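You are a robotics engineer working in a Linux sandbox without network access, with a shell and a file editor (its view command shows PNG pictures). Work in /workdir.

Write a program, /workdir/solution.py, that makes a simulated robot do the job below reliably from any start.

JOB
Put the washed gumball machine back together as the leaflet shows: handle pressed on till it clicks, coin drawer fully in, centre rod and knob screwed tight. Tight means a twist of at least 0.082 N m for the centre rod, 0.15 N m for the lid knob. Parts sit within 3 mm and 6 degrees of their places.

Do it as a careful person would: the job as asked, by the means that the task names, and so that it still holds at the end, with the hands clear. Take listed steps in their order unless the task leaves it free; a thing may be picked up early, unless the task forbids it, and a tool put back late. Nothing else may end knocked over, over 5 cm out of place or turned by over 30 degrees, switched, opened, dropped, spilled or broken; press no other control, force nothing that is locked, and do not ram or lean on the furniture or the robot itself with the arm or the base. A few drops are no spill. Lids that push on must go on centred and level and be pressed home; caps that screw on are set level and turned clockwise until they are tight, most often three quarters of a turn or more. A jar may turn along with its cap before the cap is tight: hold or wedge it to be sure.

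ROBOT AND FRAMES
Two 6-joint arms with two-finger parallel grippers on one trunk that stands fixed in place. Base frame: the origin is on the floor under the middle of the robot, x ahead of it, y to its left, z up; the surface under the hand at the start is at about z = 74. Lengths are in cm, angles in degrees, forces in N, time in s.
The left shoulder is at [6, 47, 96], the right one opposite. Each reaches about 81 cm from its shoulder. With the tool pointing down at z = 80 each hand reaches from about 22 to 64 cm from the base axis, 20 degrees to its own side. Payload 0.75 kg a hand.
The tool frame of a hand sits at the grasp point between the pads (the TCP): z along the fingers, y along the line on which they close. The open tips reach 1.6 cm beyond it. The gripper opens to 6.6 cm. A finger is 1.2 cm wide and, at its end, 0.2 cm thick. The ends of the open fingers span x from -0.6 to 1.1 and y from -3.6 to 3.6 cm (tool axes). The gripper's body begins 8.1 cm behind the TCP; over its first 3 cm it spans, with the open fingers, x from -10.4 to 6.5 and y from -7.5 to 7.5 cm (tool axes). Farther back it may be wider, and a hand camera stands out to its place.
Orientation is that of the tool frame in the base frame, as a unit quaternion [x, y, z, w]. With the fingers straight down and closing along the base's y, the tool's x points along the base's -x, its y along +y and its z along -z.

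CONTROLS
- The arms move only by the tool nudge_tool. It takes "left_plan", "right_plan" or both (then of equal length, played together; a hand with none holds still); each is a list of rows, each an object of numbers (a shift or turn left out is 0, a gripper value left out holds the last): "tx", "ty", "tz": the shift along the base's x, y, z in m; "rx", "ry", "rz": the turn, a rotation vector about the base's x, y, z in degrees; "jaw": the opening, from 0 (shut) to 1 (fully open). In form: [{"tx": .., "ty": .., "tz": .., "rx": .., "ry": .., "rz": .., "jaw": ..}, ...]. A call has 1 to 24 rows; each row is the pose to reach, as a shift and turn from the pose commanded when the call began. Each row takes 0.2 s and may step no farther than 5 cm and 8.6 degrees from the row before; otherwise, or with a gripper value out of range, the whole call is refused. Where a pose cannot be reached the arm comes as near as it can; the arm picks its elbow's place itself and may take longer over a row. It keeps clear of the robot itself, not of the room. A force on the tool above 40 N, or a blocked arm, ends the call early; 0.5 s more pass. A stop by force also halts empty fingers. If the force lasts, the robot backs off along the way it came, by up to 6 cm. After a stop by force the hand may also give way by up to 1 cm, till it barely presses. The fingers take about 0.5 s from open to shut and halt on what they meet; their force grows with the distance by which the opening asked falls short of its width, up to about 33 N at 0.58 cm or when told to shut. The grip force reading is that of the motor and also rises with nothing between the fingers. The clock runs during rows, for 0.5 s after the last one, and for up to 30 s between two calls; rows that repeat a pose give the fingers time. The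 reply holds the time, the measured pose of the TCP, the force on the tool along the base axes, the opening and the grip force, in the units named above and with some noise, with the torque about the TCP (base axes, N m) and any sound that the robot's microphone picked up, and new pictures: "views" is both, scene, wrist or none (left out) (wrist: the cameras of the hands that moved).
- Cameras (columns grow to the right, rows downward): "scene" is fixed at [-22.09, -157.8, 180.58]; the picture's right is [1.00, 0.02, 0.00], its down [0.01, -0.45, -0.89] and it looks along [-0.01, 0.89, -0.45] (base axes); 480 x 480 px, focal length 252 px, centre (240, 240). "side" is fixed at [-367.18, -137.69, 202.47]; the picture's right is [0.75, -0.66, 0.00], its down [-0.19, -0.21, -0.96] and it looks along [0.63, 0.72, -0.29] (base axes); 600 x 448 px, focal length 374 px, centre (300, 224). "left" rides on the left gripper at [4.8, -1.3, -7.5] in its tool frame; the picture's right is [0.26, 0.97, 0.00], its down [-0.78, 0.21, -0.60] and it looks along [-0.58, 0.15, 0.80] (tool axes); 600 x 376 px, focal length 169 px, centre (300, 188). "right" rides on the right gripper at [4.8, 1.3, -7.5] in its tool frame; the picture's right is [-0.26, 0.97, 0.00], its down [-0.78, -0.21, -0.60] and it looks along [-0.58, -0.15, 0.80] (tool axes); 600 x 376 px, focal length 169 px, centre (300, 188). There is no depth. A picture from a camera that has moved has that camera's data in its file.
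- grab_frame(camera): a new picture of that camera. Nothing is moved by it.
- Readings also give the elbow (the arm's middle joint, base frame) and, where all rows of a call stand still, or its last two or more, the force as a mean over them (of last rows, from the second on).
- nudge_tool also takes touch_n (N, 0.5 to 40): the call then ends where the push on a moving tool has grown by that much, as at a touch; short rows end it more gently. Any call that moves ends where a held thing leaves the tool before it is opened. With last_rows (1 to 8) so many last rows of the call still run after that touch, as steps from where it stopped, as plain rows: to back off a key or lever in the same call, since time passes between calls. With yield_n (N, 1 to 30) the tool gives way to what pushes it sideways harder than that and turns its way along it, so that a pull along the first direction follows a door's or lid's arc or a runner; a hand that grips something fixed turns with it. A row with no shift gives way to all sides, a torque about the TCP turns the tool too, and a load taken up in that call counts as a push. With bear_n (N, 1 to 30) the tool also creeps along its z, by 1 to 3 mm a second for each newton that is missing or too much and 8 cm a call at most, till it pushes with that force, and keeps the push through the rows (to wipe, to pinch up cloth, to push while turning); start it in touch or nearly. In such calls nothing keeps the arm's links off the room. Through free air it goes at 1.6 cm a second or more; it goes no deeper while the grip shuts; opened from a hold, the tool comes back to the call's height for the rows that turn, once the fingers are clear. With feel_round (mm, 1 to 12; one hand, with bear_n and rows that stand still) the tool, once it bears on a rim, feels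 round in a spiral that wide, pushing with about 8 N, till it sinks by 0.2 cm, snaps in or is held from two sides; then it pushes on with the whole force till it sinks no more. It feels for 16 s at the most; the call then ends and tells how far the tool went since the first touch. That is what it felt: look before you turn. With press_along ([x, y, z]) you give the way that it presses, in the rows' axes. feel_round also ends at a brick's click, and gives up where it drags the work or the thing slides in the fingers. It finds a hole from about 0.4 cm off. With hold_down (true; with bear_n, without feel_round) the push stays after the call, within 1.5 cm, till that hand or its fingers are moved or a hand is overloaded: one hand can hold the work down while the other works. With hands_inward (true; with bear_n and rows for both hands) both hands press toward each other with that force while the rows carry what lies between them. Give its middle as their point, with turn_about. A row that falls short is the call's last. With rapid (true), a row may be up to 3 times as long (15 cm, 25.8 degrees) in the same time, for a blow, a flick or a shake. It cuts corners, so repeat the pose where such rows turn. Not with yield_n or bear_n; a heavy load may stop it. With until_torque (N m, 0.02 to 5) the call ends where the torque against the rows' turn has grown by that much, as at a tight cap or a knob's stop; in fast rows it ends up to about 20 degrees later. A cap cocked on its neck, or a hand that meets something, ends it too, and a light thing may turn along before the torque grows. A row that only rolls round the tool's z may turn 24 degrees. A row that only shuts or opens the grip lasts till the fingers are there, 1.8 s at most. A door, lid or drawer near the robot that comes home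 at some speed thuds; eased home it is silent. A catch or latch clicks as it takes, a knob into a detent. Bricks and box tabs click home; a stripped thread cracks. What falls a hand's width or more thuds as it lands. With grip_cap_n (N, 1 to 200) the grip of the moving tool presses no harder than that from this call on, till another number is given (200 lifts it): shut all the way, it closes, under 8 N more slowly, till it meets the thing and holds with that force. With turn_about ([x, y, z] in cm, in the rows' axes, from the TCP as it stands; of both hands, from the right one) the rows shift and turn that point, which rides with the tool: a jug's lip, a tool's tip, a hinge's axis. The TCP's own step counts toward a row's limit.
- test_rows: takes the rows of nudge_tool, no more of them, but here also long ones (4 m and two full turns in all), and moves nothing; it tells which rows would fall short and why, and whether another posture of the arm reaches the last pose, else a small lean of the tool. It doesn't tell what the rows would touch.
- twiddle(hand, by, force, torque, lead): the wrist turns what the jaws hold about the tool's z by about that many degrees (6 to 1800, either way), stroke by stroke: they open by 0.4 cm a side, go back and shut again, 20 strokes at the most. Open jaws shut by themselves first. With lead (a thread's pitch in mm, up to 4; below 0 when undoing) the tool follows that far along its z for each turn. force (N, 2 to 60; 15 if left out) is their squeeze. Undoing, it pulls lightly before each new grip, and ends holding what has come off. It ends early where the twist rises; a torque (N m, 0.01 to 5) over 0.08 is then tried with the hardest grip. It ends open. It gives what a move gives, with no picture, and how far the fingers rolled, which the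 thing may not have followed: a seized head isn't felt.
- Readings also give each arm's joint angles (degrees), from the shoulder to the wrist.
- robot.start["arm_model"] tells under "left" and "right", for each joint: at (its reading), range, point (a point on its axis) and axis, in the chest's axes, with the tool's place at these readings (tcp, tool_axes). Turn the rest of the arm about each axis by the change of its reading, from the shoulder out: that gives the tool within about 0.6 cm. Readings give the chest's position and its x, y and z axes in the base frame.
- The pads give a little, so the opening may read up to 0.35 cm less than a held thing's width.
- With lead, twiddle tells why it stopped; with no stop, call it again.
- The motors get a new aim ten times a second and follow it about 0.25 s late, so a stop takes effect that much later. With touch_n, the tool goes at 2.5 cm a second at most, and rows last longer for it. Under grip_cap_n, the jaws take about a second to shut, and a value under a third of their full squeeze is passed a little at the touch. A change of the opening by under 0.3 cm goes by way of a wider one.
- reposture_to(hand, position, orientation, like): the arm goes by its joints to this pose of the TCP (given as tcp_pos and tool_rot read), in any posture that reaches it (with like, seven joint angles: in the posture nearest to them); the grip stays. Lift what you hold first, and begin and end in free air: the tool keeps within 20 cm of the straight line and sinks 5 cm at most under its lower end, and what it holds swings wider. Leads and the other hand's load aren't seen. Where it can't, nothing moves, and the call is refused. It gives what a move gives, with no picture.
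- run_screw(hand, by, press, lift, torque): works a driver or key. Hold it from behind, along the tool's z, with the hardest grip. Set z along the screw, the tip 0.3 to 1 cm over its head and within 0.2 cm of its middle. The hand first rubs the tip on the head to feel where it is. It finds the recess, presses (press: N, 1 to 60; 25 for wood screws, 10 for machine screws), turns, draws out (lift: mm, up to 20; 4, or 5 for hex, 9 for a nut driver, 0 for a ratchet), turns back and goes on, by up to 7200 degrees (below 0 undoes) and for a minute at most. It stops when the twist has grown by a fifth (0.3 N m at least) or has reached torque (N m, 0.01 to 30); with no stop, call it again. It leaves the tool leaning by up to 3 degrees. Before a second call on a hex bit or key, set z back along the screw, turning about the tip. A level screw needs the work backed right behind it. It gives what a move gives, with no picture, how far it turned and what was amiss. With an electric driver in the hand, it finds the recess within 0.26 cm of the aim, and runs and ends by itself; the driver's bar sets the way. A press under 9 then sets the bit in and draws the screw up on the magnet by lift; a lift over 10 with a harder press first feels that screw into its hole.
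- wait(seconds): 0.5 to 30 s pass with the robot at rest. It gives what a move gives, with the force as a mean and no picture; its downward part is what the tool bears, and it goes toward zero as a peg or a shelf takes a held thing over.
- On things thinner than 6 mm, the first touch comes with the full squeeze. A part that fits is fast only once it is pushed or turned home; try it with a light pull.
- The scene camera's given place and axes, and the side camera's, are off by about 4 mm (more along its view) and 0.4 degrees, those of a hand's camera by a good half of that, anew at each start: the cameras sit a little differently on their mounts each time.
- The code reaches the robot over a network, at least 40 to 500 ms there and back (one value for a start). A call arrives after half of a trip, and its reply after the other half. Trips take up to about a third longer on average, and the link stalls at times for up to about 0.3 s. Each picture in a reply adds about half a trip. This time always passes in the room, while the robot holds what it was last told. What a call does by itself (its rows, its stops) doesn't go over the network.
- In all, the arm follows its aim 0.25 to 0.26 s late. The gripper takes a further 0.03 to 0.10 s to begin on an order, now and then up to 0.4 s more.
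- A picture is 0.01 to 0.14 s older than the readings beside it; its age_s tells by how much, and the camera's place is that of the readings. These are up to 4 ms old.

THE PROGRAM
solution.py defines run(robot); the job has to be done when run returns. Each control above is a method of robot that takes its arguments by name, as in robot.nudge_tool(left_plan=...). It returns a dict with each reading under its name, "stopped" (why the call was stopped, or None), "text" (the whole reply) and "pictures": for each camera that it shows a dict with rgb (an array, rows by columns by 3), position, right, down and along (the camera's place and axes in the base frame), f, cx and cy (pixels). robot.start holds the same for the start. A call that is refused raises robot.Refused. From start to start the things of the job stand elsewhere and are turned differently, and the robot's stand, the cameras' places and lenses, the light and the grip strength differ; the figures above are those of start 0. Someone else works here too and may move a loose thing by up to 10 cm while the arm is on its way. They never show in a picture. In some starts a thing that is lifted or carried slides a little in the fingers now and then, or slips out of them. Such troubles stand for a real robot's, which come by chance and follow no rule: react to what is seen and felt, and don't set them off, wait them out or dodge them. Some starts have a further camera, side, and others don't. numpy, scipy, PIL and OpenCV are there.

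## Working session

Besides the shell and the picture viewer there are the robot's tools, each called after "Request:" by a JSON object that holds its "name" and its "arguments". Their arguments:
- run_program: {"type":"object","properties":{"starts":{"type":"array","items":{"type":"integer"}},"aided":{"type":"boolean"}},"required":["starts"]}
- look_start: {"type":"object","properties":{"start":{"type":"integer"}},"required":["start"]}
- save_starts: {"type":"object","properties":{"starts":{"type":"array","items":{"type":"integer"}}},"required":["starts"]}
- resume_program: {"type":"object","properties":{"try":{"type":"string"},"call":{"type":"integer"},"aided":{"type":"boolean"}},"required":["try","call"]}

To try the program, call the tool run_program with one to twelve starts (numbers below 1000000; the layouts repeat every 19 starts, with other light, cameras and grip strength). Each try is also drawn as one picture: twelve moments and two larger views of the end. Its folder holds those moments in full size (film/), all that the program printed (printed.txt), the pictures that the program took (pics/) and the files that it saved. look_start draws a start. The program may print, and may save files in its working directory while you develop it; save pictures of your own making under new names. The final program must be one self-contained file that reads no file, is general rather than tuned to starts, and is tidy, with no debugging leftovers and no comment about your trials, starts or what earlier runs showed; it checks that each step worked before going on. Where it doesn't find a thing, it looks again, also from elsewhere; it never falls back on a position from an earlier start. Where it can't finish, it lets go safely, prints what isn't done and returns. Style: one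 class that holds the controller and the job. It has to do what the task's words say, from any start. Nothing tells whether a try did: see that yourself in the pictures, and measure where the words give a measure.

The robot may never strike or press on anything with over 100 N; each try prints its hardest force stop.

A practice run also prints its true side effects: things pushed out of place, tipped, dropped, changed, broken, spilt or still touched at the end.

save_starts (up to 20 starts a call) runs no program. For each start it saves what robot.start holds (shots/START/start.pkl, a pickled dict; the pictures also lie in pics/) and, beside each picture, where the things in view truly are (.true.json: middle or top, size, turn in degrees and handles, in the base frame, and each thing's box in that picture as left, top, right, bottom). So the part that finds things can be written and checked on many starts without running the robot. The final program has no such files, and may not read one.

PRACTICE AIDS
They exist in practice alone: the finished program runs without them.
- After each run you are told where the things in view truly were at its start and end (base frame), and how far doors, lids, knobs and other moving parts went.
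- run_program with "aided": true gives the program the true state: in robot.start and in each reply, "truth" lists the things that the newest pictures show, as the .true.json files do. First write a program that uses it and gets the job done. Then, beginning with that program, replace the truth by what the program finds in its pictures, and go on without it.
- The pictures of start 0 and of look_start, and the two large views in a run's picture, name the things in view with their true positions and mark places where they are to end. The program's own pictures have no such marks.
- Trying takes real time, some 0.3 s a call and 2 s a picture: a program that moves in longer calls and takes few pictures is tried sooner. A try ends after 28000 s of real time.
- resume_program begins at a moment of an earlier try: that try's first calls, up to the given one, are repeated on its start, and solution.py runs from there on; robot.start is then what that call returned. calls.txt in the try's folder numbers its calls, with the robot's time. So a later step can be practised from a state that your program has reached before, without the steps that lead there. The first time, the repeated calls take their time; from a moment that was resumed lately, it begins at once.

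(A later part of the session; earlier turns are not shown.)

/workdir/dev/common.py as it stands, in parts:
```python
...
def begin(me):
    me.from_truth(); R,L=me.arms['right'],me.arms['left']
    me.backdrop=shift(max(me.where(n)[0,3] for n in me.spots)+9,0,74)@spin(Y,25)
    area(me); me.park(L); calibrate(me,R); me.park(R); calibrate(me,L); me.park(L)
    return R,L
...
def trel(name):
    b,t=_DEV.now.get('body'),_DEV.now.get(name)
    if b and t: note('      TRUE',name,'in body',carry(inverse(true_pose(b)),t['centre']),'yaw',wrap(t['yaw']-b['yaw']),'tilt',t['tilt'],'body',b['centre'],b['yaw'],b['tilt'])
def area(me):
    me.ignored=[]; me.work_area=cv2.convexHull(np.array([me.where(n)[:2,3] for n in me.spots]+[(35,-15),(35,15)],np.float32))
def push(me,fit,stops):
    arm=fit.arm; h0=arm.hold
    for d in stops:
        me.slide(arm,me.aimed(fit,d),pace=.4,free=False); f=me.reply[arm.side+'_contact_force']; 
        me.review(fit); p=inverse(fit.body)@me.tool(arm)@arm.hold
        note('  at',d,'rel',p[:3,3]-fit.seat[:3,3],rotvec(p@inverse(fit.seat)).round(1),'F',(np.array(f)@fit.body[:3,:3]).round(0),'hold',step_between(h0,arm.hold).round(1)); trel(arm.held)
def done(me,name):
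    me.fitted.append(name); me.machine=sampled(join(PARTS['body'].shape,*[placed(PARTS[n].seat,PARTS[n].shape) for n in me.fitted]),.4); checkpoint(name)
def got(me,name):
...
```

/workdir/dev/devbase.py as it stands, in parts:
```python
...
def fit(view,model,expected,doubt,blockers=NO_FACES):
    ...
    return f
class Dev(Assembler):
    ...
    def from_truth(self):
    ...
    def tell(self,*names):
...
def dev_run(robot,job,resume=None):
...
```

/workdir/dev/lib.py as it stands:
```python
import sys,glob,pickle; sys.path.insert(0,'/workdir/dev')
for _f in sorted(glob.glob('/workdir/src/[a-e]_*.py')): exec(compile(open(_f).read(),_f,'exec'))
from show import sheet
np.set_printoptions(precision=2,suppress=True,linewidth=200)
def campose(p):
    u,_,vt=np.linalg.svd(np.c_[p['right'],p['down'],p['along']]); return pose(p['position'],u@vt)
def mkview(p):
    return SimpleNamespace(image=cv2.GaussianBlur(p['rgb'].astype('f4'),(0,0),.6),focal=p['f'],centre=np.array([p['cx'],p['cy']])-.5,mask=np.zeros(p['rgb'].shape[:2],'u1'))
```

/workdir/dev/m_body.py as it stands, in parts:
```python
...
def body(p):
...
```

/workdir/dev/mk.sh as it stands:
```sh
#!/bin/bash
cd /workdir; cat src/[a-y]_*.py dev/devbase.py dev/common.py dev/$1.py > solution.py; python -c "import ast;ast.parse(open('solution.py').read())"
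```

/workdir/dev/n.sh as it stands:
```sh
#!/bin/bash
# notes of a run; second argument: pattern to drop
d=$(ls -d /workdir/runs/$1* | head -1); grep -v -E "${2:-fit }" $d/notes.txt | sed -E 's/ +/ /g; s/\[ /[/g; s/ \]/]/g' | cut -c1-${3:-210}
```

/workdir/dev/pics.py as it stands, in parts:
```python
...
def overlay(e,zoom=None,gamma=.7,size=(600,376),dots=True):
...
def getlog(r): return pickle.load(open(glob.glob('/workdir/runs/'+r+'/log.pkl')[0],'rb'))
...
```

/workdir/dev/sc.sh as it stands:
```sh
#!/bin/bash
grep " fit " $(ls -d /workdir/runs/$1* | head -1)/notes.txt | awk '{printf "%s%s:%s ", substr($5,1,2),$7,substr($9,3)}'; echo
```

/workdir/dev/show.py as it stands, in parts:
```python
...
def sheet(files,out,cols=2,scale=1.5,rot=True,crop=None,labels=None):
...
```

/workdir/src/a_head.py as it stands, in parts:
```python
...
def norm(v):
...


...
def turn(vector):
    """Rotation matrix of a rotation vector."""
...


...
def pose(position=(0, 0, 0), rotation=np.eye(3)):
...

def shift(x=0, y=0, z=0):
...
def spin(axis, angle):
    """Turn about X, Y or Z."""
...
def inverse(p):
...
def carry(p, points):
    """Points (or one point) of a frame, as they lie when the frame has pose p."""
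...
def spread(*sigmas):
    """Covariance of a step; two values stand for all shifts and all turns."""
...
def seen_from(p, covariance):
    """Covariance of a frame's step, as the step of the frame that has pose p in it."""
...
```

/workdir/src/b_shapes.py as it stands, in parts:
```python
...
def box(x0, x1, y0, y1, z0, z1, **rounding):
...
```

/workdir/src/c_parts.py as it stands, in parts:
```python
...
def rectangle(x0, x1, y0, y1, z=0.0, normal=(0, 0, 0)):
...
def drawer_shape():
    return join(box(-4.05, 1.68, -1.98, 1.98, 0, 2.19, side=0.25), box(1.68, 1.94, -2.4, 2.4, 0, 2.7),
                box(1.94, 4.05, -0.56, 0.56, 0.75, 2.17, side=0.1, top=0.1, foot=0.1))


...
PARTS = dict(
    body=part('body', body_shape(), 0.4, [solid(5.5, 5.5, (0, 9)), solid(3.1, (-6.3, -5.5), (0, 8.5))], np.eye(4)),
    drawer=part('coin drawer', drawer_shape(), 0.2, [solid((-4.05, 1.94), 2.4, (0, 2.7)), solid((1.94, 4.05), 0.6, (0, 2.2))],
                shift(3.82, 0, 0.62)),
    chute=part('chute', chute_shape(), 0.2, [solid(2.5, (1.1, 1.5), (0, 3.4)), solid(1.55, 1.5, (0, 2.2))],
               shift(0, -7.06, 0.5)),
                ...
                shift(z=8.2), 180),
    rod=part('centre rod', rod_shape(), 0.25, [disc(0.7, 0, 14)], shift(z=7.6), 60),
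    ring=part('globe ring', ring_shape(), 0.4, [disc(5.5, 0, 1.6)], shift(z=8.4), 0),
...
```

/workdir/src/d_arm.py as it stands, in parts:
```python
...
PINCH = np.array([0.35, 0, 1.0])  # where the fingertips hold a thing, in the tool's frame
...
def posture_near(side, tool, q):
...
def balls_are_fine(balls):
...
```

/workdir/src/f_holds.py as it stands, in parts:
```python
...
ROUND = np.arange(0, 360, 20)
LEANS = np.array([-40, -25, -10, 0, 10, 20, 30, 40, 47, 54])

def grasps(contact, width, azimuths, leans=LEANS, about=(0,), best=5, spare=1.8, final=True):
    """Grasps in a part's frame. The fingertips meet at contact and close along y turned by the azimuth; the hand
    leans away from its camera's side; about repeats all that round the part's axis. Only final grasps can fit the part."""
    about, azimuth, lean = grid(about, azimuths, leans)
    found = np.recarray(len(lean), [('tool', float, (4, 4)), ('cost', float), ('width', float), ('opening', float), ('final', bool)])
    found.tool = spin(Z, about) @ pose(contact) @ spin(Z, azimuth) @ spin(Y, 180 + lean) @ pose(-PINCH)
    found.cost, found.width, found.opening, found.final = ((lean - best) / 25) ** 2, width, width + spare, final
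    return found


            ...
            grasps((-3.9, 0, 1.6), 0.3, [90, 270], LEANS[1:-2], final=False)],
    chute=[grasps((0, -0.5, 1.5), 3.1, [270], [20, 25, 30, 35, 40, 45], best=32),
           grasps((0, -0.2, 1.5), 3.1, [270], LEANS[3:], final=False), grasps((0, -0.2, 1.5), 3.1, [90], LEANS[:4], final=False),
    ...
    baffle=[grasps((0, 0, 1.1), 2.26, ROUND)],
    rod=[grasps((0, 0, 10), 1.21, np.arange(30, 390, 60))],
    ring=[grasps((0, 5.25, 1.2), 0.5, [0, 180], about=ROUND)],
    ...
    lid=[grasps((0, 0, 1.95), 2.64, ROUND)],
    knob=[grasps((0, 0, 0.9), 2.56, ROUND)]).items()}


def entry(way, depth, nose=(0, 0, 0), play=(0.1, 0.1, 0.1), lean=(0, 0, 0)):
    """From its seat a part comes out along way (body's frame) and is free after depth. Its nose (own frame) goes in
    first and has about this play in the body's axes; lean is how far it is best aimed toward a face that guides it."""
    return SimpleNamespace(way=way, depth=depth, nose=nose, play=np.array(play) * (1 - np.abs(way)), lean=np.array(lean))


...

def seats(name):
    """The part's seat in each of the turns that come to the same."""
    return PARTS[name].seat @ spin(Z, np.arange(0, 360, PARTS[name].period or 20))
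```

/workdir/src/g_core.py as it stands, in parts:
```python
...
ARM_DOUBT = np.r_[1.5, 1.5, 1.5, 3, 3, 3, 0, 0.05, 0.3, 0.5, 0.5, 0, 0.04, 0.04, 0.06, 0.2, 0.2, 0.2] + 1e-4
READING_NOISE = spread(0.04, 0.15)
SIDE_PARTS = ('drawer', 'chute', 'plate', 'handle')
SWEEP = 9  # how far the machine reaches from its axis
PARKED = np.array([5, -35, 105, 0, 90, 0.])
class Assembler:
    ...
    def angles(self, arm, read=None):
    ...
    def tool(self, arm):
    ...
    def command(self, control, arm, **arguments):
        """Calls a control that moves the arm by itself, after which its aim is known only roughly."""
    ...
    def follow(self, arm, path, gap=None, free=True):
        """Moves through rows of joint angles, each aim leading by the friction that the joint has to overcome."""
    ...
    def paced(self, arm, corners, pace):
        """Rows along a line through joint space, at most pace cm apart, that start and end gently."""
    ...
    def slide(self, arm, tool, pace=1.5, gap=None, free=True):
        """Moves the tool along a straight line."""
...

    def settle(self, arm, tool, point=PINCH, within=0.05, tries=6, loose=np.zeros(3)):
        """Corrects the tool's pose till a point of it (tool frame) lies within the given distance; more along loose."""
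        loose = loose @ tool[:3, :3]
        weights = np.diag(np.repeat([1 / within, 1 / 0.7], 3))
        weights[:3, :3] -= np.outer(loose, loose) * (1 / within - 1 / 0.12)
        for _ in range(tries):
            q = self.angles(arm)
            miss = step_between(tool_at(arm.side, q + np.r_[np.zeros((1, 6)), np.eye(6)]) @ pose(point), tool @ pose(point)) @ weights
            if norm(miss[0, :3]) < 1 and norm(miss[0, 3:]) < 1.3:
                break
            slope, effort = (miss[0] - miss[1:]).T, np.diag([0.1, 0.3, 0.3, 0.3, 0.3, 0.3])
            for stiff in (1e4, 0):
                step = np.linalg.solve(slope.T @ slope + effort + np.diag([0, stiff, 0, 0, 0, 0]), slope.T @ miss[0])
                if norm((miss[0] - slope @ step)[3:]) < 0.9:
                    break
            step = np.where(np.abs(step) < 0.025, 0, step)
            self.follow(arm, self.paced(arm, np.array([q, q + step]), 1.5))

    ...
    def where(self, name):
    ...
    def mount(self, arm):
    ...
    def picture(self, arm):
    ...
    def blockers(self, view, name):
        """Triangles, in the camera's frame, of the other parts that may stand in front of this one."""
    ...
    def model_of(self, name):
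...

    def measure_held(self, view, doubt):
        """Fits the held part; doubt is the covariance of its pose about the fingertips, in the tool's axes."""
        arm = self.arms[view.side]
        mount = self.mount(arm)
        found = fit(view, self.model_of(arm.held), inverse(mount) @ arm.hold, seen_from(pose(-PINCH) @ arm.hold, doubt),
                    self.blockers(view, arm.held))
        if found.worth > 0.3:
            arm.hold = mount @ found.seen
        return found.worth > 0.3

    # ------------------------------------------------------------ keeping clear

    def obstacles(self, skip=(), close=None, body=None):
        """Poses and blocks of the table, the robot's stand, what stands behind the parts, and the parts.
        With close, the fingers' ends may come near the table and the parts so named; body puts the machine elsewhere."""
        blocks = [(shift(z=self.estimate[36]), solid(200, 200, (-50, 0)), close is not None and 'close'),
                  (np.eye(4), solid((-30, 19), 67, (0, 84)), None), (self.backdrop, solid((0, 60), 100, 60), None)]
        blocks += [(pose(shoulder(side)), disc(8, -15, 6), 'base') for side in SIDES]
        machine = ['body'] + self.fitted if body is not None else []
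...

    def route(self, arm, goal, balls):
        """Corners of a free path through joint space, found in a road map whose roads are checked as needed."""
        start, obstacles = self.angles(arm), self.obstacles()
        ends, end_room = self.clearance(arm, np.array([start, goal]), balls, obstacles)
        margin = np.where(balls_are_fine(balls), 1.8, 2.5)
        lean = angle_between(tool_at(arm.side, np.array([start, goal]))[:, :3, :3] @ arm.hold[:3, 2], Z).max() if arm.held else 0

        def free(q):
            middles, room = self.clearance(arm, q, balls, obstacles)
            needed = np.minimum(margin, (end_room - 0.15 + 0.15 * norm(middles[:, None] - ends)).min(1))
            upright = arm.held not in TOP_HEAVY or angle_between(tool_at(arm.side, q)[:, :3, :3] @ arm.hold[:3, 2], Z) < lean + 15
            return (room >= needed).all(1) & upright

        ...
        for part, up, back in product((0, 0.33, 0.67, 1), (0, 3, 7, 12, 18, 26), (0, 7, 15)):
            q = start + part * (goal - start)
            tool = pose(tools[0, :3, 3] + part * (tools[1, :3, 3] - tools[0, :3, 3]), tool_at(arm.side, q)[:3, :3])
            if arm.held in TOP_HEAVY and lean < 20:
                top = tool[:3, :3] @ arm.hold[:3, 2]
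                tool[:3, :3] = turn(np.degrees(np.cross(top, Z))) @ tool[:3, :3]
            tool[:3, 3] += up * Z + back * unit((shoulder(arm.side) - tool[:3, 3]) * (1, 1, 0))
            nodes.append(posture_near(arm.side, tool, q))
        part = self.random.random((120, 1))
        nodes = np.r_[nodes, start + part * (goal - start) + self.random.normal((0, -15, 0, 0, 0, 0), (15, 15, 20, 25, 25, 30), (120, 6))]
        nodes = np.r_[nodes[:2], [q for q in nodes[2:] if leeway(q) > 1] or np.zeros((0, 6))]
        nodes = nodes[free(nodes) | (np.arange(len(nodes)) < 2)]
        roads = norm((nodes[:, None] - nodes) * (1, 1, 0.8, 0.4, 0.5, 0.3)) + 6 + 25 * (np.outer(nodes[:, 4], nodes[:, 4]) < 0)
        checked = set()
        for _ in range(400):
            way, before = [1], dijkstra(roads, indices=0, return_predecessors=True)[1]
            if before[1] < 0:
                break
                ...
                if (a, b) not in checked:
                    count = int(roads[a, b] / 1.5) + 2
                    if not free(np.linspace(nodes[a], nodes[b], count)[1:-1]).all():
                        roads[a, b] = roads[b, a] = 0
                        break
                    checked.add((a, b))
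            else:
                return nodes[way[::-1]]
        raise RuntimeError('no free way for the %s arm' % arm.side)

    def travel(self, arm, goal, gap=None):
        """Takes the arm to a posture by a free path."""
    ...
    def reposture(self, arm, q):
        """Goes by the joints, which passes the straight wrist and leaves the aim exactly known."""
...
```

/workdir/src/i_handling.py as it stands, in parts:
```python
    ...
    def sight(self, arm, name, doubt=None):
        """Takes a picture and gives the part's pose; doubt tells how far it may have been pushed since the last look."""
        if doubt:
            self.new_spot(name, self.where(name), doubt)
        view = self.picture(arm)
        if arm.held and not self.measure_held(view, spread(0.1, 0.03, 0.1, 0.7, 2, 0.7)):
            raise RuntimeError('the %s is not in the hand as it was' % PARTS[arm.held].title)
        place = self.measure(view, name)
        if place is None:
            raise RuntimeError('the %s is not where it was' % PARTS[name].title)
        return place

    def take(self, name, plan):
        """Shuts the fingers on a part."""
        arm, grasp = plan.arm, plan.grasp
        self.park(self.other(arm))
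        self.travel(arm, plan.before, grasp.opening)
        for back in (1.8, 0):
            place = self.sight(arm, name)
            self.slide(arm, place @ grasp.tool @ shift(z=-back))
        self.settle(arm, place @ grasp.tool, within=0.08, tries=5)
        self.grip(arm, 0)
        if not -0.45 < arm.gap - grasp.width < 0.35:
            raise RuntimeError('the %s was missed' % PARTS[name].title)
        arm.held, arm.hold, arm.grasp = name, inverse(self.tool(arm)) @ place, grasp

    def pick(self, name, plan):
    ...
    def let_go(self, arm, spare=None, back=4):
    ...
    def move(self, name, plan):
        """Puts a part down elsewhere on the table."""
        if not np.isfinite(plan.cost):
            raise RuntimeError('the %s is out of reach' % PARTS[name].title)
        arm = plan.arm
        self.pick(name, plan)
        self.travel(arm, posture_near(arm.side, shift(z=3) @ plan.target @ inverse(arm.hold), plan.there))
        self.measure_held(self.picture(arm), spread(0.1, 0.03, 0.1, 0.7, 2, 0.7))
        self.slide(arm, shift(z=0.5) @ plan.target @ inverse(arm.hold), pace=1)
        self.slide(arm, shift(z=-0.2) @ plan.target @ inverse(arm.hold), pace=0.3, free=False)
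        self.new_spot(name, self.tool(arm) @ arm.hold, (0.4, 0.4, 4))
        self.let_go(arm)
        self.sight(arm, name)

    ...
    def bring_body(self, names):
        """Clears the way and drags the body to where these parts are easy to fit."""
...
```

View /tmp/a.png

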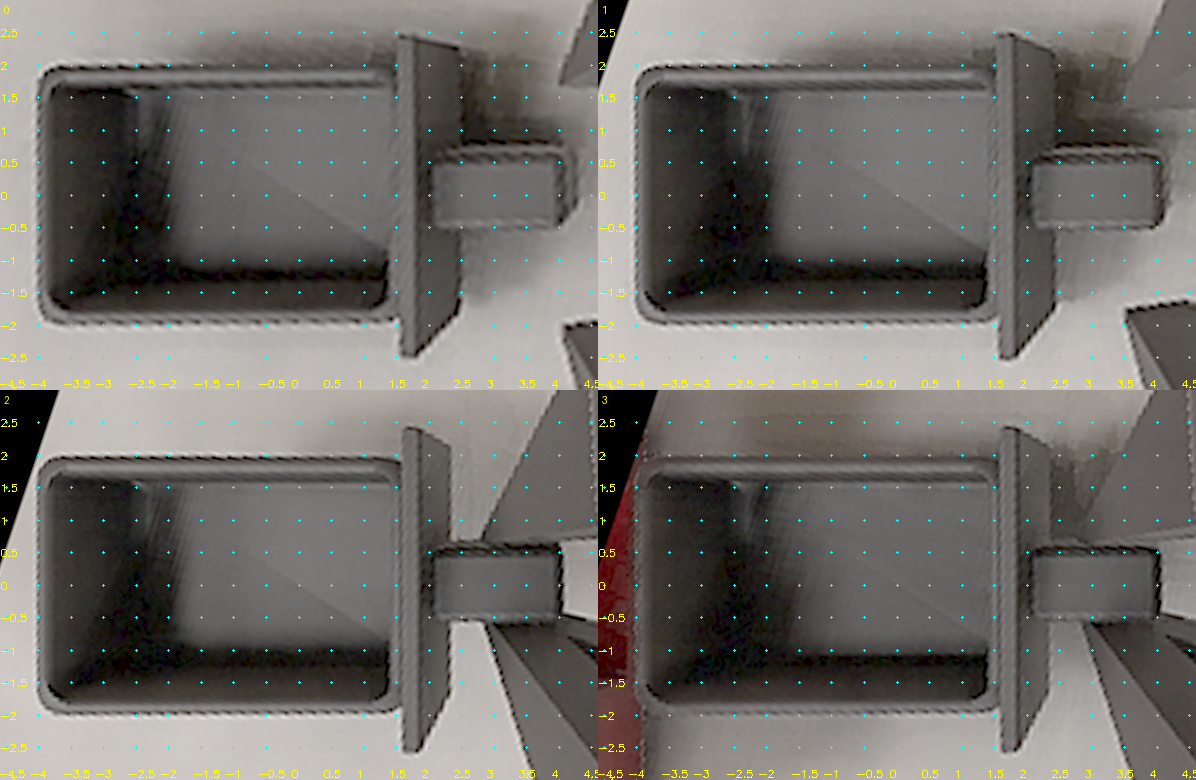

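```bash
cd /workdir && export OMP_NUM_THREADS=1; python - <<'E'
import re
def sub(f,a,b,c=1):
    s=open(f).read(); assert a in s,(f,a); open(f,'w').write(s.replace(a,b,c))
sub('src/c_parts.py',"""box(1.68, 1.94, -2.4, 2.4, 0, 2.7),
                box(1.94, 4.05, -0.56, 0.56, 0.75, 2.17, side=0.1, top=0.1, foot=0.1))""","""box(1.68, 1.94, -2.4, 2.4, 0, 2.7),
                box(1.94, 4.05, -0.56, 0.56, 0.75, 2.17, side=0.1, top=0.1, foot=0.1), rectangle(-3.8, 1.42, -1.72, 1.72, 2.19))""")
sub('src/c_parts.py',"shift(z=7.6), 60","shift(z=8.1), 60")
sub('src/c_parts.py',"shift(3.82, 0, 0.62)","shift(3.84, 0, 0.6)")
s=open('src/f_holds.py').read()
a=s.index('def entry('); b=s.index('def seats(')
s=s[:a]+'''def stage(out, aside=(0, 0, 0), tilt=(0, 0, 0), within=(0.05, 0.05, 0.05)):
    """A pose on the way in: how far the nose is before the entry, its offset and tilt, and its tolerance (body's axes)."""
    return SimpleNamespace(out=out, aside=np.array(aside), tilt=np.array(tilt), within=np.array(within))


def entry(way, depth, play, nose=(0, 0, 0), stages=None, guide='body'):
    """From its seat a part comes out along way (body's frame) and is free after depth. Its nose (own frame) goes in first,
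    with about this play, by these stages; guide is the part that it has to be lined up with."""
    stages = stages or [stage(0.17, within=0.05 + 0.07 * np.abs(way)), stage(-0.45)]
    return SimpleNamespace(way=way, depth=depth, play=np.array(play), nose=nose, stages=stages, guide=guide)


DOWN_THE_FACE = [stage(0.75, (0, -0.25, 0), within=(0.2, 0.15, 0.3)), stage(0.25, (0, -0.25, 0), within=(0.15, 0.15, 0.12)),
                 stage(0.2, (0, 0.1, 0), within=(0.04, 0.17, 0.12)), stage(-0.4, (0, 0.1, 0))]
CORNER_FIRST = [stage(0.2, (0, -0.2, -0.22), (0, -8, 4), (0.15, 0.1, 0.1)), stage(-0.2, (0, -0.2, -0.22), (0, -8, 4), (0.1, 0.2, 0.2)),
                stage(-0.2, (0, 0.17, 0.13), (0, -4, 2), (0.15, 0.15, 0.15)), stage(-0.9, (0, 0.17, 0.1), (0, -1, 1))]
ENTRIES = dict(
    drawer=entry(X, 5.71, (0, 0.1, 0.1), (-4.05, 1.98, 2.19), CORNER_FIRST),
    chute=entry(Z, 8, (0.12, 0, 0), (0, 1.5, 0), DOWN_THE_FACE),
    plate=entry(Z, 4.6, (0.12, 0, 0), (0, -2.4, 0), DOWN_THE_FACE),
    handle=entry(-Y, 0.9, (0.07, 0, 0.07), guide='plate'),
    wheel=entry(Z, 2.8, (0.12, 0.12, 0)), baffle=entry(Z, 0.8, (0.1, 0.1, 0)), rod=entry(Z, 1.6, (0.12, 0.12, 0)),
    ring=entry(Z, 13.7, (0.1, 0.1, 0)), globe=entry(Z, 12.8, (0.1, 0.1, 0)),
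    lid=entry(Z, 3.4, (0.1, 0.1, 0), guide='rod'), knob=entry(Z, 1.1, (0.1, 0.1, 0), guide='rod'))


'''+s[b:]
s=s.replace("def grasps(contact, width, azimuths, leans=LEANS, about=(0,), best=5, spare=1.8, final=True):","def grasps(contact, width, azimuths, leans=LEANS, about=(0,), best=5, spare=1.8, final=True):")
s=s.replace("grasps((0, -0.5, 1.5), 3.1, [270], [20, 25, 30, 35, 40, 45], best=32)","grasps((0, -0.1, 1.4), 3.1, [270], [25, 30, 35, 40, 45], best=35)")
open('src/f_holds.py','w').write(s)

sub('src/g_core.py','''    def settle(self, arm, tool, point=PINCH, within=0.05, tries=6, loose=np.zeros(3)):
        """Corrects the tool's pose till a point of it (tool frame) lies within the given distance; more along loose."""
        loose = loose @ tool[:3, :3]
        weights = np.diag(np.repeat([1 / within, 1 / 0.7], 3))
        weights[:3, :3] -= np.outer(loose, loose) * (1 / within - 1 / 0.12)
        for _ in range(tries):''','''    def settle(self, arm, tool, point=PINCH, within=0.05, axes=np.eye(3), tries=7, free=True):
        """Corrects the tool's pose till a point of it (tool frame) lies within the given distances along the axes."""
        weights = np.eye(6) / 0.7
        weights[:3, :3] = tool[:3, :3].T @ axes / within
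        for _ in range(tries):''')
sub('src/g_core.py',"self.follow(arm, self.paced(arm, np.array([q, q + step]), 1.5))","self.follow(arm, self.paced(arm, np.array([q, q + step]), 0.5), free=free)")
s=open('src/g_core.py').read()
a=s.index('    def measure_held('); b=s.index('    # ------------------------------------------------------------ keeping clear')
s=s[:a]+'''    def fit_held(self, view, hold, doubt):
        """Fits the held part; doubt is the covariance of its pose about the fingertips, in the tool's axes."""
        arm = self.arms[view.side]
        found = fit(view, self.model_of(arm.held), inverse(self.mount(arm)) @ hold, seen_from(pose(-PINCH) @ hold, doubt),
                    self.blockers(view, arm.held))
        found.hold = self.mount(arm) @ found.seen
        return found

    def measure_held(self, view, doubt=STILL):
        """Updates how the part sits in the hand. If it fits worse than it did, it may have slid or swivelled in the pinch."""
        arm = self.arms[view.side]
        best = self.fit_held(view, arm.hold, doubt)
        if best.worth < arm.clearness - 0.06:
            swivels = pose(PINCH) @ spin(Y, np.array([0, -7, 7, -15, 15, -25, 25])) @ pose(-PINCH)
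            other = max((self.fit_held(view, swivel @ arm.hold, SLID + doubt) for swivel in swivels), key=lambda found: found.worth)
            best = other if other.worth > best.worth + 0.03 else best
        if best.worth > 0.36:
            arm.hold, arm.clearness = best.hold, max(best.worth, 0.5 * (arm.clearness + best.worth), 0.6)
        return best.worth > 0.36

'''+s[b:]
s=s.replace("READING_NOISE = spread(0.04, 0.15)\n","READING_NOISE = spread(0.04, 0.15)\nSTILL, SLID = spread(0.05, 0.005, 0.05, 0.08, 1.2, 0.08), spread(0.25, 0.02, 0.25, 0.5, 4, 0.5)  # doubts of a held part's pose\n")
# road map: ways out from both ends, and a second go with less margin
s=s.replace('''        part = self.random.random((120, 1))
''','''        for end, back, up in product((0, 1), (2, 5, 9), (0, 3, 8)):
            nodes.append(posture_near(arm.side, shift(z=up) @ tools[end] @ shift(z=-back), nodes[end]))
        part = self.random.random((120, 1))
''')
s=s.replace("def route(self, arm, goal, balls):","def route(self, arm, goal, balls, care=1.0):")
s=s.replace("margin = np.where(balls_are_fine(balls), 1.8, 2.5)","margin = care * np.where(balls_are_fine(balls), 1.8, 2.5)")
s=s.replace("(end_room - 0.15 + 0.15 * norm(middles[:, None] - ends))","(end_room - 0.15 / care + 0.15 * care * norm(middles[:, None] - ends))")
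s=s.replace("        raise RuntimeError('no free way for the %s arm' % arm.side)","        if care > 0.4:\n            return self.route(arm, goal, balls, care * 0.6)\n        raise RuntimeError('no free way for the %s arm' % arm.side)")
open('src/g_core.py','w').write(s)
sub('src/i_handling.py',"self.measure_held(view, spread(0.1, 0.03, 0.1, 0.7, 2, 0.7))","self.measure_held(view)")
sub('src/i_handling.py',"self.measure_held(self.picture(arm), spread(0.1, 0.03, 0.1, 0.7, 2, 0.7))","self.measure_held(self.picture(arm))")
sub('src/i_handling.py',"arm.held, arm.hold, arm.grasp = name, inverse(self.tool(arm)) @ place, grasp","arm.held, arm.hold, arm.grasp, arm.clearness = name, inverse(self.tool(arm)) @ place, grasp, 0.6")
sub('src/i_handling.py',"""        view = self.picture(arm)
        if arm.held and""","""        view = arm.view = self.picture(arm)
        if arm.held and""")
sub('src/i_handling.py',"        self.pick(name, plan)\n        return plan","        self.pick(name, plan)\n        plan.name, plan.door = name, ENTRIES[name]\n        return plan")
E
cat > src/j_fitting.py <<'E'

    # ------------------------------------------------------------ putting parts in
    # A job holds the arm, the part's name, entry (door) and seat, and the body's pose as that arm's camera sees it.

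    def aimed(self, job, out, aside=0, tilt=(0, 0, 0)):
        """The tool's pose that has the held part this far out of its seat."""
        nose = carry(job.seat, job.door.nose)
        return job.body @ pose(nose + job.door.way * out + aside, turn(tilt)) @ pose(-nose) @ job.seat @ inverse(job.arm.hold)

    def offset(self, job):
        """Where the held part's nose is from its place in the seat, in the body's axes."""
        return carry(inverse(job.body) @ self.tool(job.arm) @ job.arm.hold, job.door.nose) - carry(job.seat, job.door.nose)

    def fit_in_machine(self, view, name, place, doubt):
        """Fits a part that should have this pose on or in the machine."""
        camera = self.camera(view)
        found = fit(view, PARTS[name].model, inverse(camera) @ place, doubt, self.blockers(view, name))
        found.place = camera @ found.seen
        return found

    def review(self, job, doubt=(0.15, 0.15, 1.2)):
        """Looks at the held part and the machine."""
        job.body = self.sight(job.arm, 'body', doubt)
        guide = job.door.guide
        if guide != 'body':
            found = self.fit_in_machine(job.arm.view, guide, job.body @ PARTS[guide].seat, spread(0.08, 0.4))
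            if found.worth > 0.4:
                job.body = found.place @ inverse(PARTS[guide].seat)

    def present(self, job):
        """Brings the held part up to its entry."""
        arm, first = job.arm, job.door.stages[0]
        job.body = self.where('body')
        self.travel(arm, posture_near(arm.side, self.aimed(job, job.door.depth + 2), job.there))
        self.review(job, None)
        self.slide(arm, self.aimed(job, job.door.depth + first.out + 0.4, first.aside, first.tilt), pace=1)
        self.review(job, None)

    def enter(self, job, depth):
        """Tries the entry with short, light pushes, each a little aside of the last, till the part goes in."""
        arm, door = job.arm, job.door
        first, last = door.stages[0], door.stages[-1]
        for attempt in range(16):
            a, b = 0.55 * attempt ** 0.55 * np.array([np.cos(2.4 * attempt), np.sin(2.4 * attempt)])
            aside = door.play * (a * np.roll(door.way, 1) + b * np.roll(door.way, 2))
            for step in door.stages[:-1]:
                self.settle(arm, self.aimed(job, depth + step.out, aside + step.aside, step.tilt), carry(arm.hold, door.nose),
                            step.within, job.body[:3, :3], free=step is first)
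                self.offset(job)
            self.slide(arm, self.aimed(job, depth + last.out, aside + last.aside, last.tilt), pace=0.2, free=False)
            self.review(job)
            if self.offset(job) @ door.way < depth + 0.45 * last.out:
                return
            self.slide(arm, self.aimed(job, depth + first.out + 0.2, aside + first.aside, first.tilt), pace=0.5, free=False)
        raise RuntimeError('the %s does not go in' % PARTS[job.name].title)
E
cat > dev/x4.py <<'E'
def job(me):
    R,L=begin(me); me.from_truth(); area(me)
    def put(name,stops,spare=None):
        plan=got(me,name); me.present(plan); me.enter(plan,plan.door.depth)
        if name=='wheel': me.enter(plan,2.0)
        push(me,plan,stops); me.let_go(plan.arm,spare); me.picture(plan.arm); trel(name); done(me,name)
    if me.where('body')[0,3]>40:
        me.bring_body(['drawer']); me.tell('body')
        put('drawer',[3,1,-.4])
        me.bring_body(['chute','plate','handle']); me.tell('body')
        put('chute',[6,3,.5,-.2]); put('plate',[3,1,-.2],.4); put('handle',[0,-.4,-.8,-1.2,-1.8])
    else:
        me.bring_body(['wheel']); me.tell('body')
        put('wheel',[.5,-.2]); put('baffle',[-.2])
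        plan=got(me,'rod'); arm=plan.arm; me.present(plan); me.enter(plan,plan.door.depth); push(me,plan,[.5,-.1])
        me.command('twiddle',arm,hand=arm.side,by=720,force=20,torque=.12,lead=1.0); me.picture(arm); trel('rod')
        me.reposture(arm,me.angles(arm)); me.let_go(arm,back=6); me.picture(arm); trel('rod'); done(me,'rod')
        for name,stops in (('ring',[8,3,1.3,.7,.3,-.1,-.5]),('globe',[8,3,1.3,.6,0,-.5,-.9]),('lid',[2,1.2,.6,0,-.5,-1])):
            plan=got(me,name); me.present(plan)
            if name=='lid': me.enter(plan,3.2)
            push(me,plan,stops); me.let_go(plan.arm); me.picture(plan.arm); trel(name)
            t=_DEV.now[name]; PARTS[name].seat[2,3]=t['foot_top_z'][0]-74; me.tell(name); done(me,name)
        plan=got(me,'knob'); arm=plan.arm; me.present(plan); me.enter(plan,plan.door.depth); push(me,plan,[.3,-.1])
        me.command('twiddle',arm,hand=arm.side,by=1400,force=20,torque=.2,lead=1.0); me.picture(arm); trel('knob'); trel('rod')
        me.reposture(arm,me.angles(arm)); me.let_go(arm,back=6); me.picture(arm); me.tell('knob','lid','rod','globe','ring')
def run(robot): dev_run(robot,job)
E
python - <<'E'
s=open('/workdir/src/f_holds.py').read()
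s=s.replace("rod=[grasps((0, 0, 10), 1.21, np.arange(30, 390, 60))]","rod=[grasps((0, 0, 10), 1.21, np.arange(30, 390, 60), [0])]").replace("knob=[grasps((0, 0, 0.9), 2.56, ROUND)]","knob=[grasps((0, 0, 0.9), 2.56, ROUND, [0]), grasps((0, 0, 0.9), 2.56, ROUND, final=False)]")
open('/workdir/src/f_holds.py','w').write(s)
E
dev/mk.sh x4 && python dev/fake.py 4 | tail -3; tail -3 /tmp/notes.txt | cut -c1-300
```

```text
EXC RuntimeError('the body was missed')
[61 c31 p10]    fit body pic 9 score 0.89 worth 0.89 share 0.06 off [-0.03 -0.09 -0.27  0.25 -0.12  0.02] sd [0.2 0.3 0.9 0.9 0.5 0.4]
[66 c37 p10] EXC take:1320 < drag:1352 < bring_body:1379 < job:1570 < dev_run:1521 RuntimeError('the body was missed')
[66 c37 p10] real 4.70 cpu 5.45
```

Request:
{"name": "run_program", "arguments": {"starts": [4,5], "aided": true}}

```text
start 4: the program ran to its end; ended at 336 s after 160 calls; force stops 0; side effects: gum ring is still touched; picture: runs/020_start4/film.png
truly, at the start (base frame, cm): gumball machine body middle [27.2, 0.5, 78.5], turned -161.0 degrees; coin drawer middle [33.1, 16.5, 75.3], turned 70.0 degrees; gumball chute middle [44.2, 41.3, 75.7], turned 118.0 degrees; coin plate middle [34.4, -26.1, 74.8], turned 55.0 degrees; dispensing wheel middle [38.9, 55.2, 75.0], turned -83.0 degrees; baffle plate middle [52.8, -27.8, 74.7], turned 163.0 degrees; globe ring middle [65.7, 36.8, 74.8], turned -76.0 degrees; gumball globe middle [48.2, 23.5, 79.0], turned 57.0 degrees; globe lid middle [30.5, 38.3, 75.1], turned -163.0 degrees; turning handle middle [42.7, 2.9, 75.2], turned 167.0 degrees; centre rod middle [40.3, -16.9, 81.9], turned -69.0 degrees; lid knob middle [47.6, -16.9, 74.9], turned -110.0 degrees; rod rest middle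 [40.3, -16.9, 75.5], turned -69.0 degrees; leaflet middle [78.4, 6.1, 87.3], turned -86.0 degrees
truly, at the end (base frame, cm): gumball machine body middle [29.6, -2.7, 78.5], turned -176.0 degrees; coin drawer middle [33.1, 16.5, 75.3], turned 70.0 degrees; coin plate middle [34.4, -26.1, 74.8], turned 55.0 degrees; dispensing wheel middle [29.6, -3.0, 81.2], turned 65.0 degrees; baffle plate middle [29.5, -3.0, 82.9], turned -176.0 degrees; globe ring middle [65.4, 36.6, 74.8], turned -76.0 degrees; gumball globe middle [48.2, 23.5, 79.0], turned 57.0 degrees; globe lid middle [30.5, 38.3, 75.1], turned -163.0 degrees; turning handle middle [42.7, 2.9, 75.2], turned 167.0 degrees; centre rod middle [29.6, -3.1, 89.1], turned 63.0 degrees; lid knob middle [47.6, -16.9, 74.9], turned -110.0 degrees; leaflet middle [78.4, 6.1, 87.3], turned -86.0 degrees; yellow t-shirt middle [56.2, 73.7, 77.3]
EXC RuntimeError('the globe ring was missed')

start 5: the program ran to its end; ended at 124 s after 54 calls; force stops 0; side effects: none; picture: runs/020_start5/film.png
truly, at the start (base frame, cm): gumball machine body middle [45.8, -15.0, 78.5], turned -55.0 degrees; coin drawer middle [40.5, -33.9, 75.3], turned -99.0 degrees; gumball chute middle [60.3, 17.6, 75.7], turned 134.0 degrees; coin plate middle [33.2, -20.6, 74.8], turned 99.0 degrees; dispensing wheel middle [42.2, 6.5, 75.0], turned -4.0 degrees; baffle plate middle [69.2, -45.0, 74.7], turned 177.0 degrees; globe ring middle [51.3, 34.2, 74.8], turned 179.0 degrees; gumball globe middle [57.5, 5.9, 79.0], turned 173.0 degrees; globe lid middle [36.5, 20.6, 75.1], turned -120.0 degrees; turning handle middle [39.0, -43.3, 75.2], turned -104.0 degrees; centre rod middle [66.4, -22.1, 81.9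], turned -74.0 degrees; lid knob middle [52.5, -48.3, 74.9], turned 160.0 degrees
truly, at the end (base frame, cm): gumball machine body middle [43.7, -11.2, 78.5], turned -88.0 degrees; coin drawer middle [40.7, -34.1, 75.3], turned -100.0 degrees; gumball chute middle [60.3, 17.6, 75.7], turned 134.0 degrees; coin plate middle [33.2, -20.6, 74.8], turned 99.0 degrees; dispensing wheel middle [42.2, 6.5, 75.0], turned -4.0 degrees; baffle plate middle [69.2, -45.0, 74.7], turned 177.0 degrees; globe ring middle [51.3, 34.2, 74.8], turned 179.0 degrees; gumball globe middle [57.5, 5.9, 79.0], turned 173.0 degrees; globe lid middle [36.5, 20.6, 75.1], turned -120.0 degrees; turning handle middle [39.0, -43.3, 75.2], turned -104.0 degrees; centre rod middle [66.4, -22.1, 81.9], turned -74.0 degrees; lid knob middle [52.5, -48.3, 74.9], turned 160.0 degrees; rod rest middle [66.4, -22.1, 75.5], turned -74.0 degrees; folded teal t-shirt middle [42.1, 54.0, 77.1], turned -89.0 degrees; folded teal t-shirt middle [42.0, 53.2, 75.0], turned -91.0 degrees
EXC RuntimeError('the coin drawer is not in the hand as it was')
```

```bash
cd /workdir && export OMP_NUM_THREADS=1; dev/n.sh 020_start4 | tail -42; dev/n.sh 020_start5 xxx | tail -14; dev/sc.sh 020_start4; python dev/pics.py 020_start5 17-22 gamma=.6
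```

```text
[110 c49 p13] truth body [29.7, -2.7, 78.5] yaw -177.00 tilt 0 [74.0, 83.0]
[133 c62 p16] wheel left 0.52 gap 2.64 hold [-0.01 0.01 0.06 -0.38 0.28 0.23]
[158 c75 p18] offset enter [0.01 -0.07 2.93] [0.3 -0.1 0.1] [1. 1. -2.]
[160 c77 p19] offset enter [0.04 -0.02 2.48] [0.1 0.1 0.2] [-4. 15. 0.]
[167 c82 p19] offset enter [-0.03 -0.04 2.15] [0.5 0.1 -0.1] [-3. 7. -2.]
[170 c84 p20] offset enter [-0.04 0.04 1.74] [0.1 -0.1 0.] [-1. 5. -0.]
[172 c86 p21] at 0.50 rel [0.02 0.01 0.72] [0.3 0.2 0.1] F [1. -5. -4.] hold [-0. -0. -0. -0.2 0. 0.]
[172 c86 p21] TRUE wheel in body [0.12 -0.01 7.8] yaw -119.00 tilt 1 body [29.7, -2.7, 78.5] -177.00 0
[175 c88 p22] at -0.20 rel [-0.09 0.02 0.08] [0.4 -0.2 -0.] F [-2. 7. 1.] hold [-0. 0. -0. -0.3 0.1 0.]
[175 c88 p22] TRUE wheel in body [0.02 -0. 7.2] yaw -119.00 tilt 0 body [29.7, -2.7, 78.5] -177.00 0
[179 c91 p23] TRUE wheel in body [0.02 -0. 7.2] yaw -119.00 tilt 0 body [29.7, -2.7, 78.5] -177.00 0
[179 c91 p23] CHECKPOINT wheel call 91
[204 c103 p26] baffle right 0.35 gap 2.11 hold [-0.18 -0.04 -0.01 0.21 0.08 -0.16]
[217 c110 p28] offset enter [0. 0.02 0.93] [-0.7 0.2 0.1] [3. 6. -2.]
[219 c112 p29] offset enter [0. -0.09 0.55] [-0. -4.1 0.5] [-5. -11. 4.]
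[223 c114 p30] at -0.20 rel [-0.09 -0.12 0.13] [-0.5 0.5 0.] F [-3. -5. 2.] hold [-0. -0. 0. -0. 0. -0.]
[223 c114 p30] TRUE baffle in body [0.12 -0.01 9.] yaw 0.00 tilt 1 body [29.7, -2.7, 78.5] -177.00 0
[227 c117 p31] TRUE baffle in body [0.12 -0.01 8.9] yaw 0.00 tilt 0 body [29.7, -2.7, 78.5] -177.00 0
[227 c117 p31] CHECKPOINT baffle call 117
[242 c128 p34] rod right 0.12 gap 1.11 hold [0.34 0.19 0.1 -0.05 -0.6 0.31]
[258 c138 p36] offset enter [-0.02 0. 1.75] [-0.2 0. -0.] [-1. -1. -1.]
[260 c140 p37] offset enter [0. -0. 1.06] [0. -0.1 -0.] [-1. -1. -3.]
[262 c142 p38] at 0.50 rel [-0.02 -0.03 0.53] [-0.2 0.1 0.] F [-3. -7. 1.] hold [-0. 0. 0. -0. 0. -0.]
[262 c142 p38] TRUE rod in body [0.22 -0.01 15.7] yaw 120.00 tilt 0 body [29.7, -2.7, 78.5] -177.00 0
[265 c144 p39] at -0.10 rel [-0.24 0.04 -0.] [0.1 0. -0.] F [6. 12. -7.] hold [0. -0. 0. -0.1 0.1 -0.]
[265 c144 p39] TRUE rod in body [0.02 -0. 15.1] yaw 120.00 tilt 0 body [29.7, -2.7, 78.5] -177.00 0
[265 c145 p39] <twiddle> fingers rolled: 243.0 / strokes: 5 / stopped: the arm has no room for the strokes
[307 c146 p40] TRUE rod in body [0.03 -0. 15.1] yaw -120.00 tilt 0 body [29.6, -2.7, 78.5] -176.00 0
[312 c150 p41] TRUE rod in body [0.03 -0. 15.1] yaw -121.00 tilt 0 body [29.6, -2.7, 78.5] -176.00 0
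[312 c150 p41] CHECKPOINT rod call 150
[335 c160 p43] EXC take:1320 < pick:1325 < fetch:1395 < got:1557 < job:1576 < dev_run:1521 RuntimeError('the globe ring was missed')
[335 c160 p43] real 259.66 cpu 22.05
[118 c51 p16] fit drawer pic 15 score 0.36 worth 0.33 share 0.70 off [0.68 -0.07 -0.11 0.82 -6.2 -0.19] sd [0.3 0.2 0.4 2.1 5.7 2.1]
[118 c51 p16] fit drawer pic 15 score 0.57 worth 0.51 share 0.62 off [-0.02 0.09 -0.08 0.73 12.2 -1.41] sd [0.3 0.2 0.4 2.1 5.7 2.1]
[118 c51 p16] fit drawer pic 15 score 0.38 worth 0.37 share 0.59 off [0.02 -0.05 0.06 2.31 2.29 0.56] sd [0.3 0.2 0.4 2.1 5.7 2.1]
[118 c51 p16] drawer right 1.24 gap 0.00 hold [0.88 0.05 -1.4 0.74 -12.01 -1.03]
[124 c54 p17] fit drawer pic 16 score 0.15 worth 0.15 share 0.62 off [-0.04 0. 0.06 -0.02 1. -0.02] sd [0.1 0. 0.1 0.1 1.2 0.1]
[124 c54 p17] fit drawer pic 16 score 0.15 worth 0.15 share 0.62 off [-0.03 0.02 0.06 -0.04 1.42 -0.32] sd [0.3 0. 0.3 0.5 4.2 0.5]
[124 c54 p17] fit drawer pic 16 score 0.12 worth 0.11 share 0.62 off [-0.08 0.01 0.34 0.02 3.65 -0.04] sd [0.3 0. 0.3 0.5 4.2 0.5]
[124 c54 p17] fit drawer pic 16 score 0.16 worth 0.15 share 0.62 off [0.27 0.02 -0.34 0.07 -3.18 -0.24] sd [0.3 0. 0.3 0.5 4.2 0.5]
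[124 c54 p17] fit drawer pic 16 score 0.06 worth 0.06 share 0.56 off [-0.22 0.01 0.18 -0.09 2.8 -0.2] sd [0.3 0. 0.3 0.5 4.2 0.5]
[124 c54 p17] fit drawer pic 16 score 0.13 worth 0.12 share 0.71 off [-0.13 -0.01 0.28 0.06 2.33 0.26] sd [0.3 0. 0.3 0.5 4.2 0.5]
[124 c54 p17] fit drawer pic 16 score 0.05 worth 0.05 share 0.53 off [-0.01 0. 0.04 -0. 0.66 -0.06] sd [0.3 0. 0.3 0.5 4.2 0.5]
[124 c54 p17] fit drawer pic 16 score 0.13 worth 0.12 share 0.72 off [0.1 -0.03 -0.08 0.08 -0.78 0.52] sd [0.3 0. 0.3 0.5 4.2 0.5]
[124 c54 p17] EXC sight:1303 < review:1420 < present:1432 < put:1561 < job:1566 < dev_run:1521 RuntimeError('the coin drawer is not in the hand as it was')
[124 c54 p17] real 86.25 cpu 14.80
ot-1:87 ot-1:86 bo0:74 bo1:71 bo2:71 bo3:66 bo4:75 bo5:48 bo6:66 bo7:73 bo8:77 bo9:76 bo10:70 bo11:69 bo12:78 wh13:94 wh14:91 wh15:85 wh16:88 bo16:83 wh17:89 bo17:84 wh18:89 bo18:73 wh19:86 bo19:82 wh20:88 bo20:74 wh21:84 bo21:71 ba23:69 ba24:66 ba25:68 ba26:64 ma26:83 ba27:65 ma27:78 ba28:60 ba28:63 ba28:64 ba28:63 ba28:64 ba28:45 ba28:44 ba28:41 ma28:82 ba29:64 ma29:82 ro31:64 ro32:64 ro33:68 ro34:61 ro34:62 ro34:62 ro34:51 ro34:35 ro34:37 ro34:51 ro34:20 ma34:65 ro35:64 ma35:64 ro36:69 ma36:63 ro37:67 ma37:63 ro38:63 ma38:69 ri41:53 ri42:50 Traceback (most recent call last):
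  File "/workdir/dev/pics.py", line 22, in <module>
    sheet([overlay(L[i],o['zoom'],o['gamma'],(o['w'],o['h']),o['dots']) for i in ids],'/tmp/a.png',o['cols'],1,False,labels=['%d %s '%(i,L[i]['side'][0])+' '.join('%s %.2f'%(f['name'],f['score']) for f in L[i]['fits']) for i in ids])
    ~~~~~^^^^^^^^^^^^^^^^^^^^^^^^^^^^^^^^^^^^^^^^^^^^^^^^^^^^^^^^^^^^^^^^^^^^^^^^^^^^^^^^^^^^^^^^^^^^^^^^^^^^^^^^^^^^^^^^^^^^^^^^^^^^^^^^^^^^^^^^^^^^^^^^^^^^^^^^^^^^^^^^^^^^^^^^^^^^^^^^^^^^^^^^^^^^^^^^^^^^^^^^^^^^^^^^^^^^^^^^^^^^^^^^
  File "/workdir/dev/show.py", line 12, in sheet
    w=max(i.width for i in ims);h=max(i.height for i in ims)
ValueError: max() iterable argument is empty
```

View /tmp/a.png

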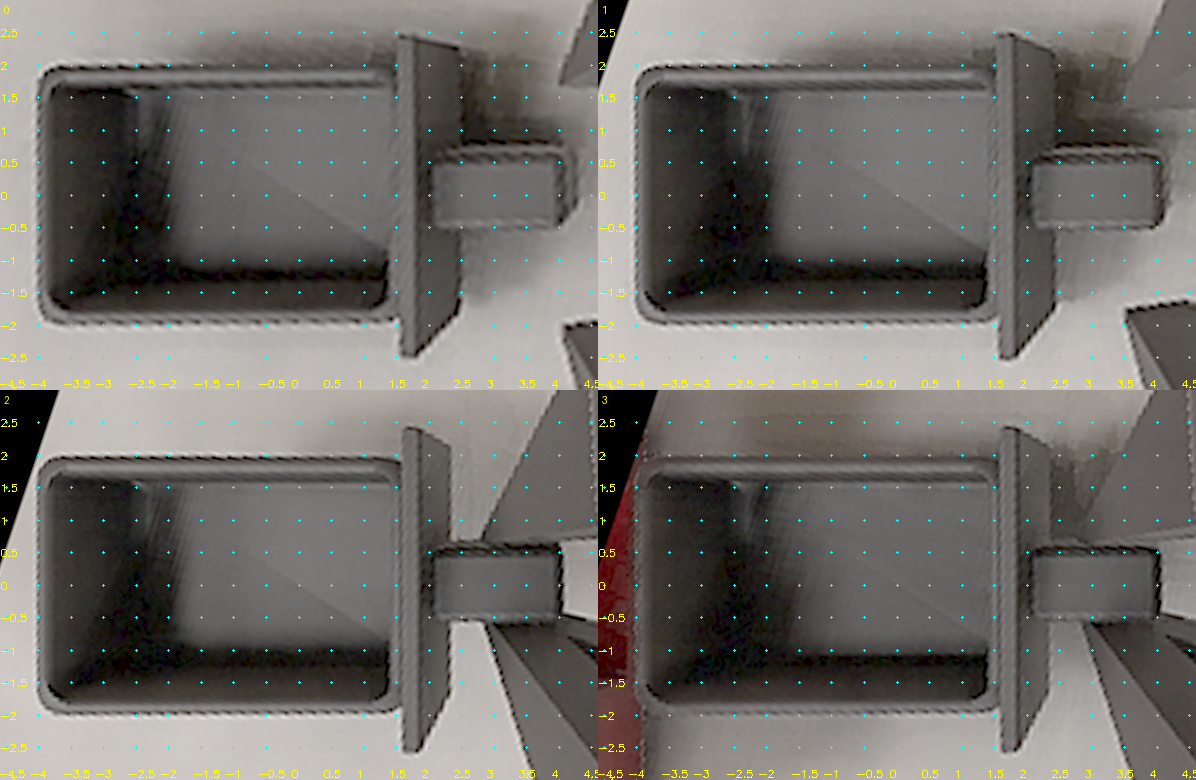

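```bash
cd /workdir && export OMP_NUM_THREADS=1; dev/n.sh 020_start5 | tail -8; tail -12 runs/020_start5/calls.txt | cut -c1-260; python - <<'E'
exec(open('dev/pics.py').read().split("if __name__")[0])
L=getlog('020_start5')['log']; M=getlog('020_start4')['log']
print([ (e['gap'],e['truth'].get('drawer')) for e in L[13:16]])
sheet([overlay(L[i],None,.6) for i in (14,15,16)]+[overlay(M[i],'ring',.4,dots=d) for i,d in ((41,1),(42,1),(42,0))],'/tmp/a.png',3,1,False)
W=getlog('020_start5')['wr']
for w in W[-6:]: print(w['call'],w['F'],w['M'],w['ok'])
E
```

```text
[105 c42 p13] truth body [43.7, -11.2, 78.5] yaw -88.00 tilt 0 [74.0, 83.0]
[116 c50 p15] <nudge_tool> stopped in row 9 (right hand): the held thing left the tool; the commanded pose is now the measured one
[118 c51 p16] drawer right 1.24 gap 0.00 hold [0.88 0.05 -1.4 0.74 -12.01 -1.03]
[124 c54 p17] EXC sight:1303 < review:1420 < present:1432 < put:1561 < job:1566 < dev_run:1521 RuntimeError('the coin drawer is not in the hand as it was')
[124 c54 p17] real 86.25 cpu 14.80
43 109.3 s nudge_tool
44 109.4 s grab_frame
45 111.4 s nudge_tool
46 111.5 s grab_frame
47 113.4 s nudge_tool
48 114.8 s nudge_tool
49 116.3 s nudge_tool
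50 118.6 s nudge_tool
51 118.8 s grab_frame
52 121.0 s reposture_to
53 124.0 s nudge_tool
54 124.1 s grab_frame
[(2.99, {'name': 'coin drawer', 'centre': [40.5, -33.9, 75.3], 'size': [8.1, 4.8, 2.7], 'yaw': -99.0, 'tilt': 0, 'foot_top_z': [74.0, 76.7]}), (2.99, {'name': 'coin drawer', 'centre': [40.5, -33.9, 75.3], 'size': [8.1, 4.8, 2.7], 'yaw': -99.0, 'tilt': 0, 'foot_top_z': [74.0, 76.7]}), (0.0, {'name': 'coin drawer', 'centre': [40.7, -34.1, 75.3], 'size': [8.1, 4.8, 2.7], 'yaw': -100.0, 'tilt': 0, 'foot_top_z': [74.0, 76.7]})]
45 [5.7, -1.8, -2.8] [0.09, 0.1, 0.18] True
47 [0.7, -1.1, -2.2] [0.14, 0.08, 0.13] True
48 [0.6, 0.4, -2.8] [-0.06, -0.04, -0.06] True
49 [3.0, -0.3, 0.0] [0.04, 0.02, 0.11] True
50 [3.7, -0.3, 2.2] [0.14, 0.16, 0.17] False
53 [-4.9, -0.7, -2.3] [-0.2, -0.19, -0.22] True
```

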